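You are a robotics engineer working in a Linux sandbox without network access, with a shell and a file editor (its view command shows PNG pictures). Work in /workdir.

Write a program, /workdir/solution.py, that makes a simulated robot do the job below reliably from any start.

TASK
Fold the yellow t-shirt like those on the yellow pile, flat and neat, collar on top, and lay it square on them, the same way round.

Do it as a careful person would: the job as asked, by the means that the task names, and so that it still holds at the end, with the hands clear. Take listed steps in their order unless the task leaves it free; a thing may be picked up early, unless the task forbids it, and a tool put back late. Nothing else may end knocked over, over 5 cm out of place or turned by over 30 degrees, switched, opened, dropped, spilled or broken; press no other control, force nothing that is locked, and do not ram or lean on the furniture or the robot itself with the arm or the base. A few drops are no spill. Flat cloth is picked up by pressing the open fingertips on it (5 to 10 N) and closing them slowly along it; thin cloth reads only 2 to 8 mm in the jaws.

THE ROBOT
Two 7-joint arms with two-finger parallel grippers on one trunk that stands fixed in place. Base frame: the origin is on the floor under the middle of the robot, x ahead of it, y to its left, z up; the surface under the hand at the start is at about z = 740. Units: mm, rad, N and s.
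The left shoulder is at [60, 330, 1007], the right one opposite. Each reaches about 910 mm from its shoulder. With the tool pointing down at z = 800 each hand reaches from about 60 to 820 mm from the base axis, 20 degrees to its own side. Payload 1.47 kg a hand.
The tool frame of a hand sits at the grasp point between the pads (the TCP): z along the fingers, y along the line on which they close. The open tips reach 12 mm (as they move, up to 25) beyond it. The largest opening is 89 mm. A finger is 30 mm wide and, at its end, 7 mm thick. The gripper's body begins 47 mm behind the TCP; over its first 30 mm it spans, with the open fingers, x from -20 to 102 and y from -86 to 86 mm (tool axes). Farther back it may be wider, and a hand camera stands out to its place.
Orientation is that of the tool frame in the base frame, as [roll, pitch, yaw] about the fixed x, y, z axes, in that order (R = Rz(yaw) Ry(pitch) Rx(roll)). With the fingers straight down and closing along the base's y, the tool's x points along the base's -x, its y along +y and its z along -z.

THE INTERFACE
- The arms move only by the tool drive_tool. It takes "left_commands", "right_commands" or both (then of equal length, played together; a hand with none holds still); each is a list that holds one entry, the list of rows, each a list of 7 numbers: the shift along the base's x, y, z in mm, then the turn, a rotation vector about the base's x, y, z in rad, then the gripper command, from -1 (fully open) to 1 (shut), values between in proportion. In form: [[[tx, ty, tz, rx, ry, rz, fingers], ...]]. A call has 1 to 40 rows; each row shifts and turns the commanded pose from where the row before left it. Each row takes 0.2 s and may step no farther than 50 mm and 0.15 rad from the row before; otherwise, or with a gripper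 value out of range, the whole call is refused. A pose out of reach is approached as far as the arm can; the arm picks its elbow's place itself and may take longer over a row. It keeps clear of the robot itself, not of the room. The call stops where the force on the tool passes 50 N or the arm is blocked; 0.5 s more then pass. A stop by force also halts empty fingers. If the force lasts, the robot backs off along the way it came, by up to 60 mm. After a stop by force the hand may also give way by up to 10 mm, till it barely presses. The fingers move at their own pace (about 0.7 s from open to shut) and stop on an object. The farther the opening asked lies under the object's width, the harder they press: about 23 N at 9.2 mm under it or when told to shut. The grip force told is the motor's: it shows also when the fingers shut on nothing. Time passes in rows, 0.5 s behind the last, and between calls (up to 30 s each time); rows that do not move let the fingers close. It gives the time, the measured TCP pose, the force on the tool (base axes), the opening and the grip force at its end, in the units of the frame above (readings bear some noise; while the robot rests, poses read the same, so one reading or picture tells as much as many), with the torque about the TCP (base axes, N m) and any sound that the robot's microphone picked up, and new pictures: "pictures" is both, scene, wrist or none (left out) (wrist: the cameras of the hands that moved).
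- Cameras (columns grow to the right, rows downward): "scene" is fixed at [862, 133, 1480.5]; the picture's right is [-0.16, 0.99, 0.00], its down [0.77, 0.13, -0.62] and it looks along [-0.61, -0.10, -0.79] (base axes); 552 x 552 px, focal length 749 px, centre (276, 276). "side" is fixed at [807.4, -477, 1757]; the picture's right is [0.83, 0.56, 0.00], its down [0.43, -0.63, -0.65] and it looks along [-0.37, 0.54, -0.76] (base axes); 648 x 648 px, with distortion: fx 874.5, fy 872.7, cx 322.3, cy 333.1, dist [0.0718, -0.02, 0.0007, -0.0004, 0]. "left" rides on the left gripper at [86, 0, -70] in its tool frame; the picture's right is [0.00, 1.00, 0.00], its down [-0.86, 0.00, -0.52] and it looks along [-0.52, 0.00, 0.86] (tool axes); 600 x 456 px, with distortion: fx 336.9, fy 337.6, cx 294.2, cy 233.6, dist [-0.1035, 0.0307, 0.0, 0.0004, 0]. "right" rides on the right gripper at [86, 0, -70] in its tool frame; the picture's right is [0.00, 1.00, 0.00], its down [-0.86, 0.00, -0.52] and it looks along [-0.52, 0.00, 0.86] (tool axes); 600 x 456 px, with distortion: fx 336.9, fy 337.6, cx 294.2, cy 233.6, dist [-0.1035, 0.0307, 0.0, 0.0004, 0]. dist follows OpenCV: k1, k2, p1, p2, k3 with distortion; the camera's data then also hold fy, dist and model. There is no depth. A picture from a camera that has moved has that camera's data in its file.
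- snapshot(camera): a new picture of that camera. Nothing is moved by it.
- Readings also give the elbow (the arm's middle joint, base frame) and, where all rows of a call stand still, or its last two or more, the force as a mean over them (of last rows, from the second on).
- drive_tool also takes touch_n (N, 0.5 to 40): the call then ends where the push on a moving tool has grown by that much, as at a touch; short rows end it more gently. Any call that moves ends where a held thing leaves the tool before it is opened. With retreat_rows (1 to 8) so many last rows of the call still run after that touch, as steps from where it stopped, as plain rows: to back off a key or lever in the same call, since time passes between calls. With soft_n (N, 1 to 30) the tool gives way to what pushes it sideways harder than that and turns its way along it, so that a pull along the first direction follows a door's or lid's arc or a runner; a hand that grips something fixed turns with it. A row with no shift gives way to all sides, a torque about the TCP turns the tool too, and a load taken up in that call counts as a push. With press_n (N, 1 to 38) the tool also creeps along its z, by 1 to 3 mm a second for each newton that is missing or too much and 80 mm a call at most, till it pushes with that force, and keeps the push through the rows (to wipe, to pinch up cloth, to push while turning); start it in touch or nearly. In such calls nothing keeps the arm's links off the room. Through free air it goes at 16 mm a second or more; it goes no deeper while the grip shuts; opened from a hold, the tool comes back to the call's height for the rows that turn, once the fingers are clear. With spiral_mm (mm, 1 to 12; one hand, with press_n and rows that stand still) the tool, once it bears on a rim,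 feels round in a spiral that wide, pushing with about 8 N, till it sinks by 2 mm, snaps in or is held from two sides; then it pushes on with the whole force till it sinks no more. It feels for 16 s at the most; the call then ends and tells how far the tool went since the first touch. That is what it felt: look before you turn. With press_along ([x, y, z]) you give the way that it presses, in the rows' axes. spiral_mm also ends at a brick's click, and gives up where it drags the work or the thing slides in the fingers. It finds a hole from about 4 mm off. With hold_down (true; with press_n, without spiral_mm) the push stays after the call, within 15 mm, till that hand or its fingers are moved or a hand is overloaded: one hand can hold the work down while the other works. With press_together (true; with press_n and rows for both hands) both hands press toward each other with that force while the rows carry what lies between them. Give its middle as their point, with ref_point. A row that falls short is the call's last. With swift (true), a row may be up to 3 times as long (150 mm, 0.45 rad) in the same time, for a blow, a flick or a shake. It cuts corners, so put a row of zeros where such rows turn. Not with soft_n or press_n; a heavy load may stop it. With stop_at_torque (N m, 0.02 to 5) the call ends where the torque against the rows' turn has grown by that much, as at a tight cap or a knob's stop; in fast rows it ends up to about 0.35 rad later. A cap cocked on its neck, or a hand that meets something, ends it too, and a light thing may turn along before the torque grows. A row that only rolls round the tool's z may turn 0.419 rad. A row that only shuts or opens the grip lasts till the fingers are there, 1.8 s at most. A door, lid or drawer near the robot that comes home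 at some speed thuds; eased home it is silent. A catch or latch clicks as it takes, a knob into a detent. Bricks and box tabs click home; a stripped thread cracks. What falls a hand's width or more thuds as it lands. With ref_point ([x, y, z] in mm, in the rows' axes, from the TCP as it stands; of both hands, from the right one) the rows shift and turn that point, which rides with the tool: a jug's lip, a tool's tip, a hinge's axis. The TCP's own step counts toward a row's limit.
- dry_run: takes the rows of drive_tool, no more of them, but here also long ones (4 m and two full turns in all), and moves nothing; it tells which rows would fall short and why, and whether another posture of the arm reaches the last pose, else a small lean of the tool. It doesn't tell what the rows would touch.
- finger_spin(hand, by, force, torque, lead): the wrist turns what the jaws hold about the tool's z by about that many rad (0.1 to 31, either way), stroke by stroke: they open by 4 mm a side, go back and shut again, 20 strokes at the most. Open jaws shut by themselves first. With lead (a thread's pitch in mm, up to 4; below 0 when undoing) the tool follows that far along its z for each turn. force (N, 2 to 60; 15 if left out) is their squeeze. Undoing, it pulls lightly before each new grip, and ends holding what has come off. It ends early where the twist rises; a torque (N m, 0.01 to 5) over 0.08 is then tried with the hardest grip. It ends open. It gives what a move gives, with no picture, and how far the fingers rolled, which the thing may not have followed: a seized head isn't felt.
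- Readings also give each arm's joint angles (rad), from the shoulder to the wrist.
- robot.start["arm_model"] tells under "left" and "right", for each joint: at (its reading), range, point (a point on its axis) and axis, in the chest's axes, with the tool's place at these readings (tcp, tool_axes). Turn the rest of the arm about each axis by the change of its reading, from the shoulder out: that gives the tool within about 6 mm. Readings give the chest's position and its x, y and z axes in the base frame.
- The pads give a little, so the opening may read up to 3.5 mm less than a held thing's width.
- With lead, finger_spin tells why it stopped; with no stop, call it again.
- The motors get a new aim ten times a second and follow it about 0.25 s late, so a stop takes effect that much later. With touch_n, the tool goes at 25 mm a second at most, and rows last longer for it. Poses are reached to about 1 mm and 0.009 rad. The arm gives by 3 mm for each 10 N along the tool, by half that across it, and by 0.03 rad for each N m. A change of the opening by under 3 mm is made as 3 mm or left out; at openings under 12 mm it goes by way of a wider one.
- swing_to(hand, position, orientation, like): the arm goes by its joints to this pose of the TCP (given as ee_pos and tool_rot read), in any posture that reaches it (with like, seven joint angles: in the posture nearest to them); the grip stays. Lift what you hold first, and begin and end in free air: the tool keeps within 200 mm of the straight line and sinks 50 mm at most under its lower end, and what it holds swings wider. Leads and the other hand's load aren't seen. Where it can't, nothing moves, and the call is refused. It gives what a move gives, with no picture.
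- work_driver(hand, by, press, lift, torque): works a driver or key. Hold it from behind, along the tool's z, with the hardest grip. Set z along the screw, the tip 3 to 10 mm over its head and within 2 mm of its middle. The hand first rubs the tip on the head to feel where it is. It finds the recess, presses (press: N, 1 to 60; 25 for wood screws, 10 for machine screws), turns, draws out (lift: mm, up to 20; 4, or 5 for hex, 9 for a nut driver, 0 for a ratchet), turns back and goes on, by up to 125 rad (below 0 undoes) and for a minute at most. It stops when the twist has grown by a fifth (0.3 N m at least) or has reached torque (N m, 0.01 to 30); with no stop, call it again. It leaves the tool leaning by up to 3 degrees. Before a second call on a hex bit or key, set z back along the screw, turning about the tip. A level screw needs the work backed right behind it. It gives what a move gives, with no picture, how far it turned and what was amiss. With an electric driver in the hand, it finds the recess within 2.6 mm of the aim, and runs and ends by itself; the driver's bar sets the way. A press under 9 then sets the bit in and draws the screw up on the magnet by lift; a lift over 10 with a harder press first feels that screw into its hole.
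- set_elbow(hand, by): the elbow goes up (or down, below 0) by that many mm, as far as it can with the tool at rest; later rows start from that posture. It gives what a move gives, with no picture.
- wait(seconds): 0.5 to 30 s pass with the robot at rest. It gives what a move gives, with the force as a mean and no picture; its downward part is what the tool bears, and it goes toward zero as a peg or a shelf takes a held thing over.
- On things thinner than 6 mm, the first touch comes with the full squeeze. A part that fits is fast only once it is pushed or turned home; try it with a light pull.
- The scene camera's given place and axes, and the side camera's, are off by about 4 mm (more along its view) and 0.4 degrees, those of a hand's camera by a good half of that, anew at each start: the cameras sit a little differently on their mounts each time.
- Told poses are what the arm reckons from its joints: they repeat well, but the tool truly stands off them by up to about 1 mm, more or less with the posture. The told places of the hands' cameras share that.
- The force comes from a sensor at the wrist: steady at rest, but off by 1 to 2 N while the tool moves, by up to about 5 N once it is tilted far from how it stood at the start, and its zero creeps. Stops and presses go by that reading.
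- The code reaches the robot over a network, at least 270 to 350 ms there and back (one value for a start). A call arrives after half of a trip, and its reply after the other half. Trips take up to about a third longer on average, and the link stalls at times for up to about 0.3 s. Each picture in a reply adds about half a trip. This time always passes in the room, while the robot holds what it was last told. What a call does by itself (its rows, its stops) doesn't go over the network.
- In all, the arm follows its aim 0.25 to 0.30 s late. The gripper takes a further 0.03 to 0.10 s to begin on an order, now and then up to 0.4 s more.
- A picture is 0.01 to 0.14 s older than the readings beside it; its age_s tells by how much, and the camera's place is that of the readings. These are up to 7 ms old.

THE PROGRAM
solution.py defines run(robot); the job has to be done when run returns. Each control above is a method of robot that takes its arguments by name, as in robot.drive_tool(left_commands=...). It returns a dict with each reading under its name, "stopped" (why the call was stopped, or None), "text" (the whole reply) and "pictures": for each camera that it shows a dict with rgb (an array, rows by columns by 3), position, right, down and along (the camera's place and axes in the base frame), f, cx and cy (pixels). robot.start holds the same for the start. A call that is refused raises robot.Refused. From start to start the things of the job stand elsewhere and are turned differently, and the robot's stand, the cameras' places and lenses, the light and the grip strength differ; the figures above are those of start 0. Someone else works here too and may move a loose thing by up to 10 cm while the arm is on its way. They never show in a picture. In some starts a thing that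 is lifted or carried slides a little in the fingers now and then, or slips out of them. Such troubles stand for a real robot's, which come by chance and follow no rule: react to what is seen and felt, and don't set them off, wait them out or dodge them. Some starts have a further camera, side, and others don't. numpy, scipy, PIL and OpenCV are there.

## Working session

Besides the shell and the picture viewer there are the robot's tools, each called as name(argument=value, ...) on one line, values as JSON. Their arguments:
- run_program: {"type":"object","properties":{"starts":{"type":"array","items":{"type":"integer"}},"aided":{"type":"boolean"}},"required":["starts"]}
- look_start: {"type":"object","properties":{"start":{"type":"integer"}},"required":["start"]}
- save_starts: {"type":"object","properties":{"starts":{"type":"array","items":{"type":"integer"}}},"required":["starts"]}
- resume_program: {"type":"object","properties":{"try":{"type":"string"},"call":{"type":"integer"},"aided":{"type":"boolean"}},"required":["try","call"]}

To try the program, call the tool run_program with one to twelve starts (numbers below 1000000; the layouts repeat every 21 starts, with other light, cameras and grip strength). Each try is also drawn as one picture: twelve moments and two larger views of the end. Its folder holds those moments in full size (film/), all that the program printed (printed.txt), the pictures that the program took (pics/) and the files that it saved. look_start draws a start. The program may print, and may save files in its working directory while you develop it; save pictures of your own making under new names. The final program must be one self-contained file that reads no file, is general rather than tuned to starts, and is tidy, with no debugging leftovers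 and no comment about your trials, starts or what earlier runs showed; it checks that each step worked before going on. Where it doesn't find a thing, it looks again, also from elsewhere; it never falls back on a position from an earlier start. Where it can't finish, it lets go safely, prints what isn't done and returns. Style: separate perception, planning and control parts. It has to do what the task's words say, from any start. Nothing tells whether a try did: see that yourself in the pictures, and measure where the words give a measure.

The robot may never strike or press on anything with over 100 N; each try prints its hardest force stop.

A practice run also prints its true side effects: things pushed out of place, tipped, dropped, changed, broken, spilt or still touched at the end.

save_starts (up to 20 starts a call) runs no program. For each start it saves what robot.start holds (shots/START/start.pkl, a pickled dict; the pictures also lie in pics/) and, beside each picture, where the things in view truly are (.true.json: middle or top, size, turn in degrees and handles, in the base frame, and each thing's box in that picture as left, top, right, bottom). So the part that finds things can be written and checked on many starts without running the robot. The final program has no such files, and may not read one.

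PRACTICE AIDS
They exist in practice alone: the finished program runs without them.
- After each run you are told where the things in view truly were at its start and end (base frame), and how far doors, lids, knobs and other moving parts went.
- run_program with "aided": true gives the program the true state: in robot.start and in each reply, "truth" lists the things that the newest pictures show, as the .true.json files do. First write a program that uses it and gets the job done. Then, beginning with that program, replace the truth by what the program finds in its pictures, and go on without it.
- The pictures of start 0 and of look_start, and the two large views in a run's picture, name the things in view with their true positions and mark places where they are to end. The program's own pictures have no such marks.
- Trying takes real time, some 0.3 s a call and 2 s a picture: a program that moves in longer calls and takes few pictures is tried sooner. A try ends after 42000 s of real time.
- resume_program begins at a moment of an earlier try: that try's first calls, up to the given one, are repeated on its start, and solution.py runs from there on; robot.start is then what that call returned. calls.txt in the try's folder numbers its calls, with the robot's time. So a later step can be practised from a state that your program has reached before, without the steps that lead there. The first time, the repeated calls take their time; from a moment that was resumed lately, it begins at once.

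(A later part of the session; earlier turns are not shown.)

View /workdir/view/a.png

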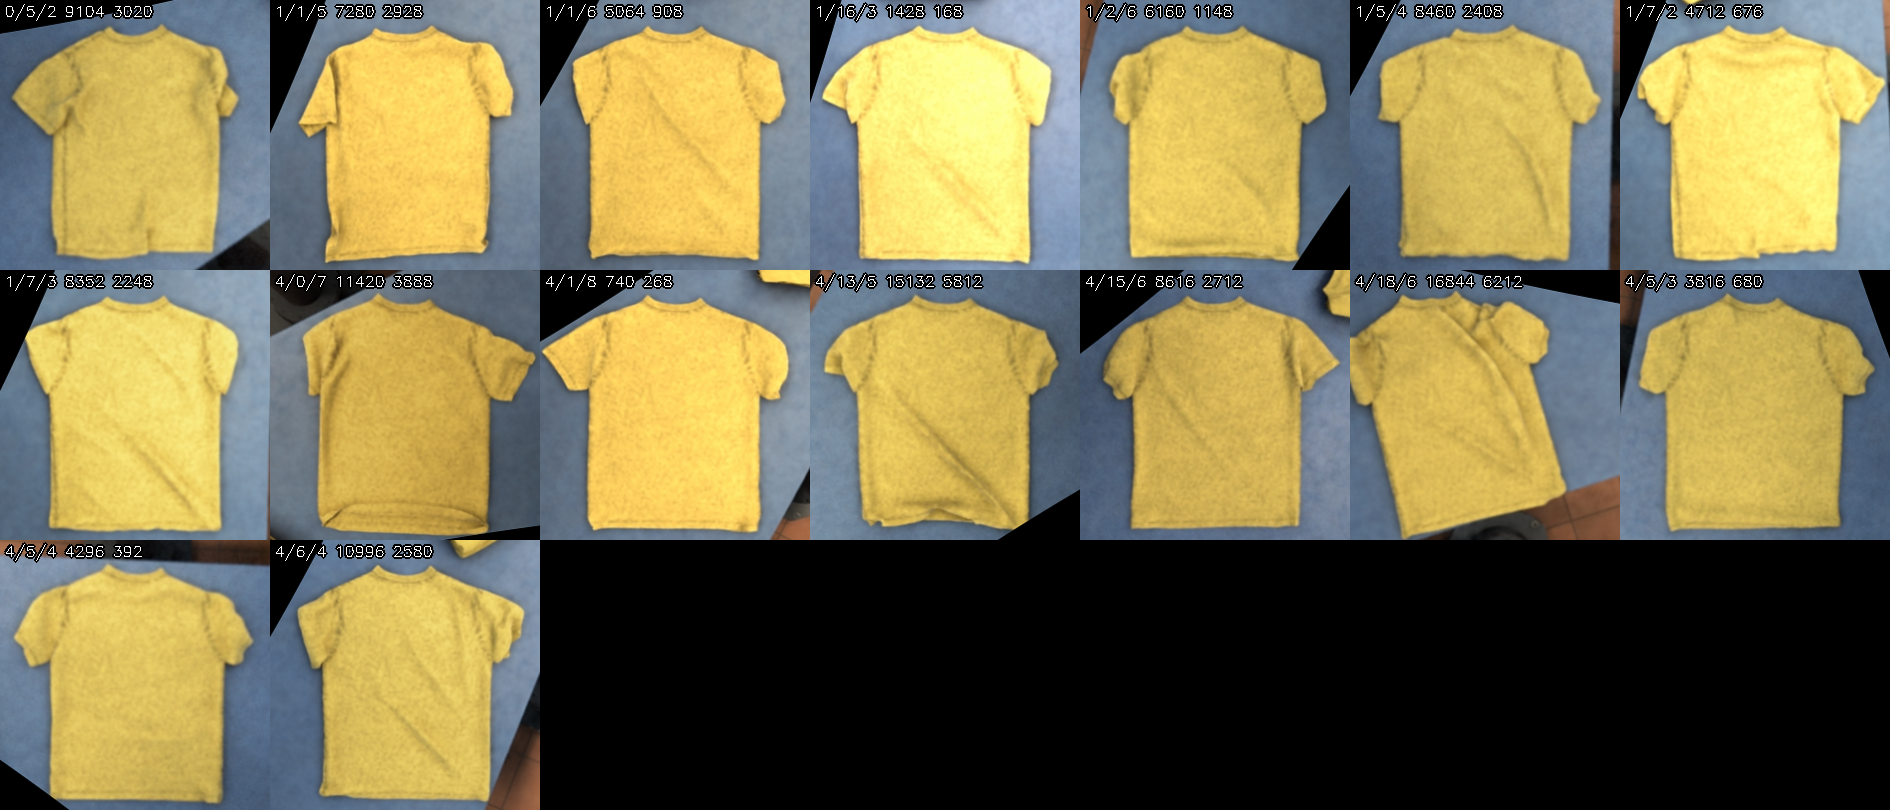

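```bash
cd /workdir && cp -r src dev/src_v3 && grep -B14 "took no cloth" runs/014_start1/log.txt | head -16 | cut -c1-250; cat dev/mock_script.py dev/v0.py; grep -h "drive12" runs/014_start*/log.txt | grep -oE "F\[[^]]* [3-9]\.[0-9]*\]w[0-9.]+" | grep -oE "w[0-9.]+" | tr -d w | sort -n | tr '\n' ' ' | cut -c1-300
```

```text
    #168 drive2 t=446.7/4254 l:[582.8 312.5 816.3]F[-0.6 -0.6  0.3]w33.5 J[ 0.5 -0.   0.6 -1.1] ey386  
    #169 drive5 t=449.4/4261 l:[581.9 313.9 771.5]F[-0.5 -0.4 -0.1]w33.5 J[ 0.5 -0.1  0.5 -1.1] ey395  
    #170 drive12 t=452.7/4293 l:[568.7 305.3 769.4]F[0.9 0.4 4.8]w2.5 J[ 0.5 -0.1  0.5 -1.1] ey390  
  #171 drive10 t=455.7/4324 l:[488.7 261.2 773. ]F[ 0.1 -0.2  0.5]w2.5 J[ 0.6  0.   0.4 -1. ] ey359  
  #172 drive3 t=457.2/4338 l:[475.7 253.7 775.9]F[-0.3 -0.3 -0.2]w33.5 J[ 0.6  0.   0.4 -1. ] ey353  
  #173 drive6 t=459.4/4356 l:[449.2 238.3 887.2]F[-0.6 -0.2 -0.4]w33.5 J[ 0.7  0.4  0.8 -1.2] ey294  
  > take {l:P[(804,74) h0 yaw-46 lean0.50@-46]} thickness=5.00 shift=(-15,-8)
    #174 drive9 t=462.9/4360 l:[795.5  81.7 937. ]F[-0.4 -0.3  0.2]w33.5 J[ 0.5 -0.1  0.8 -0.5] ey304 r:[ 357.5 -329.7 1145.7]F[-0.6  0.1  0.3]w34.6 J[-0.3 -0.3  1.6  0.3] ey-430  
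    #175 drive2 t=464.2/4361 l:[795.7  83.3 878.3]F[-0.5 -0.4  0.3]w33.5 J[ 0.5 -0.1  0.7 -0.5] ey308  
    #176 snap p40_left open=0.86
    changed 896.00
    #177 drive2 t=466.8/4363 l:[796.   80.6 817.1]F[-0.5  0.1  0. ]w33.5 J[ 0.4 -0.2  0.6 -0.5] ey305  
    #178 drive5 t=469.5/4368 l:[794.9  82.9 771.7]F[-0.5 -0.2 -0.1]w33.5 J[ 0.5 -0.2  0.5 -0.5] ey306  
    #179 drive12 t=472.8/4378 l:[783.   73.7 768.8]F[ 2.1 -0.8  3.9]w0.0 J[ 0.4 -0.2  0.5 -0.5] ey305  
    !! take Setback('a pinch took no cloth')
  !! fold Setback('a pinch took no cloth')
_lay=Job.lay;_F=[None]
def lay(self,hold,site,flight,descent):
    _lay(self,hold,site,flight,descent)
    if hold.grips is None:
        s=np.sign(site.local(descent[-1]['left'].point).real)
        F=Frame(-s*190-190j,np.exp(1j*s*1.9))
        M.poly=site.world(F.world(np.append(SHIRT_SHAPE[190:-190:4],-330j)));M.bow=Frame(site.world(F.origin),site.turn*F.turn) if s<0 else None
    else:
        drooped=both_halves(np.append(HALF_SHAPE[:95:2],[200-110j,195-190j,157-200j,153-418j,-421j]))
        if hold.lead==1j: drooped=np.where(np.abs(drooped.real)<60,drooped.real-14j,drooped) if False else drooped
        M.poly=site.world(drooped);_F[0]=site;M.bow=None;M.flat=hold.lead==-1j
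Job.lay=lay
_form=Cloth.form
Cloth.form=lambda s,m:_form(s,m) if getattr(M,'flat',False) else None
_fold=Job.fold
def fold(self,form):
    _rel=Arms.release;got=[]
    Arms.release=lambda s,st,away=0j:(got.append(away),_rel(s,st,away))
    r=_fold(self,form);Arms.release=_rel
    if r:
        a=got[0]/_F[0].turn;l=_F[0].local(M.poly)
        l=resampled(np.append(l,l[0]),5)
        if abs(a.imag)>.5: l=l.real+1j*np.maximum(l.imag,-215)
        elif a.real>0: l=np.maximum(l.real,-92)+1j*l.imag
        else: l=np.minimum(l.real,92)+1j*l.imag
        M.poly=_F[0].world(l)
    return r
Job.fold=fold
_del=Job.deliver
def deliver(self,form):
    r=_del(self,form)
    if r: M.packet=M.pile;M.poly=None
    return r
Job.deliver=deliver
def variant(robot): P["rounds"]=8
0.0 2.0 2.2 2.2 2.2 2.3 2.4 2.4 2.4 2.4 2.4 2.5 2.5 2.5 2.5 2.7 2.7 2.8 2.8 2.8 2.8 2.8 2.9 3.1 3.1 3.1 3.2 3.2 3.2 3.2 3.2 3.2 3.5 3.5 3.5 3.5 3.5 3.5 3.6 3.6 3.6 3.6 3.6 3.6 3.6 3.6 3.6 3.6 3.6 3.6 3.6 3.6 3.6 3.6 3.6 3.7 3.9 3.9 3.9 3.9 3.9 4.0 4.0 4.0 4.0 4.0 4.0 4.0 4.0 4.0 4.0 4.0 4.0 4.0 4.0 
```

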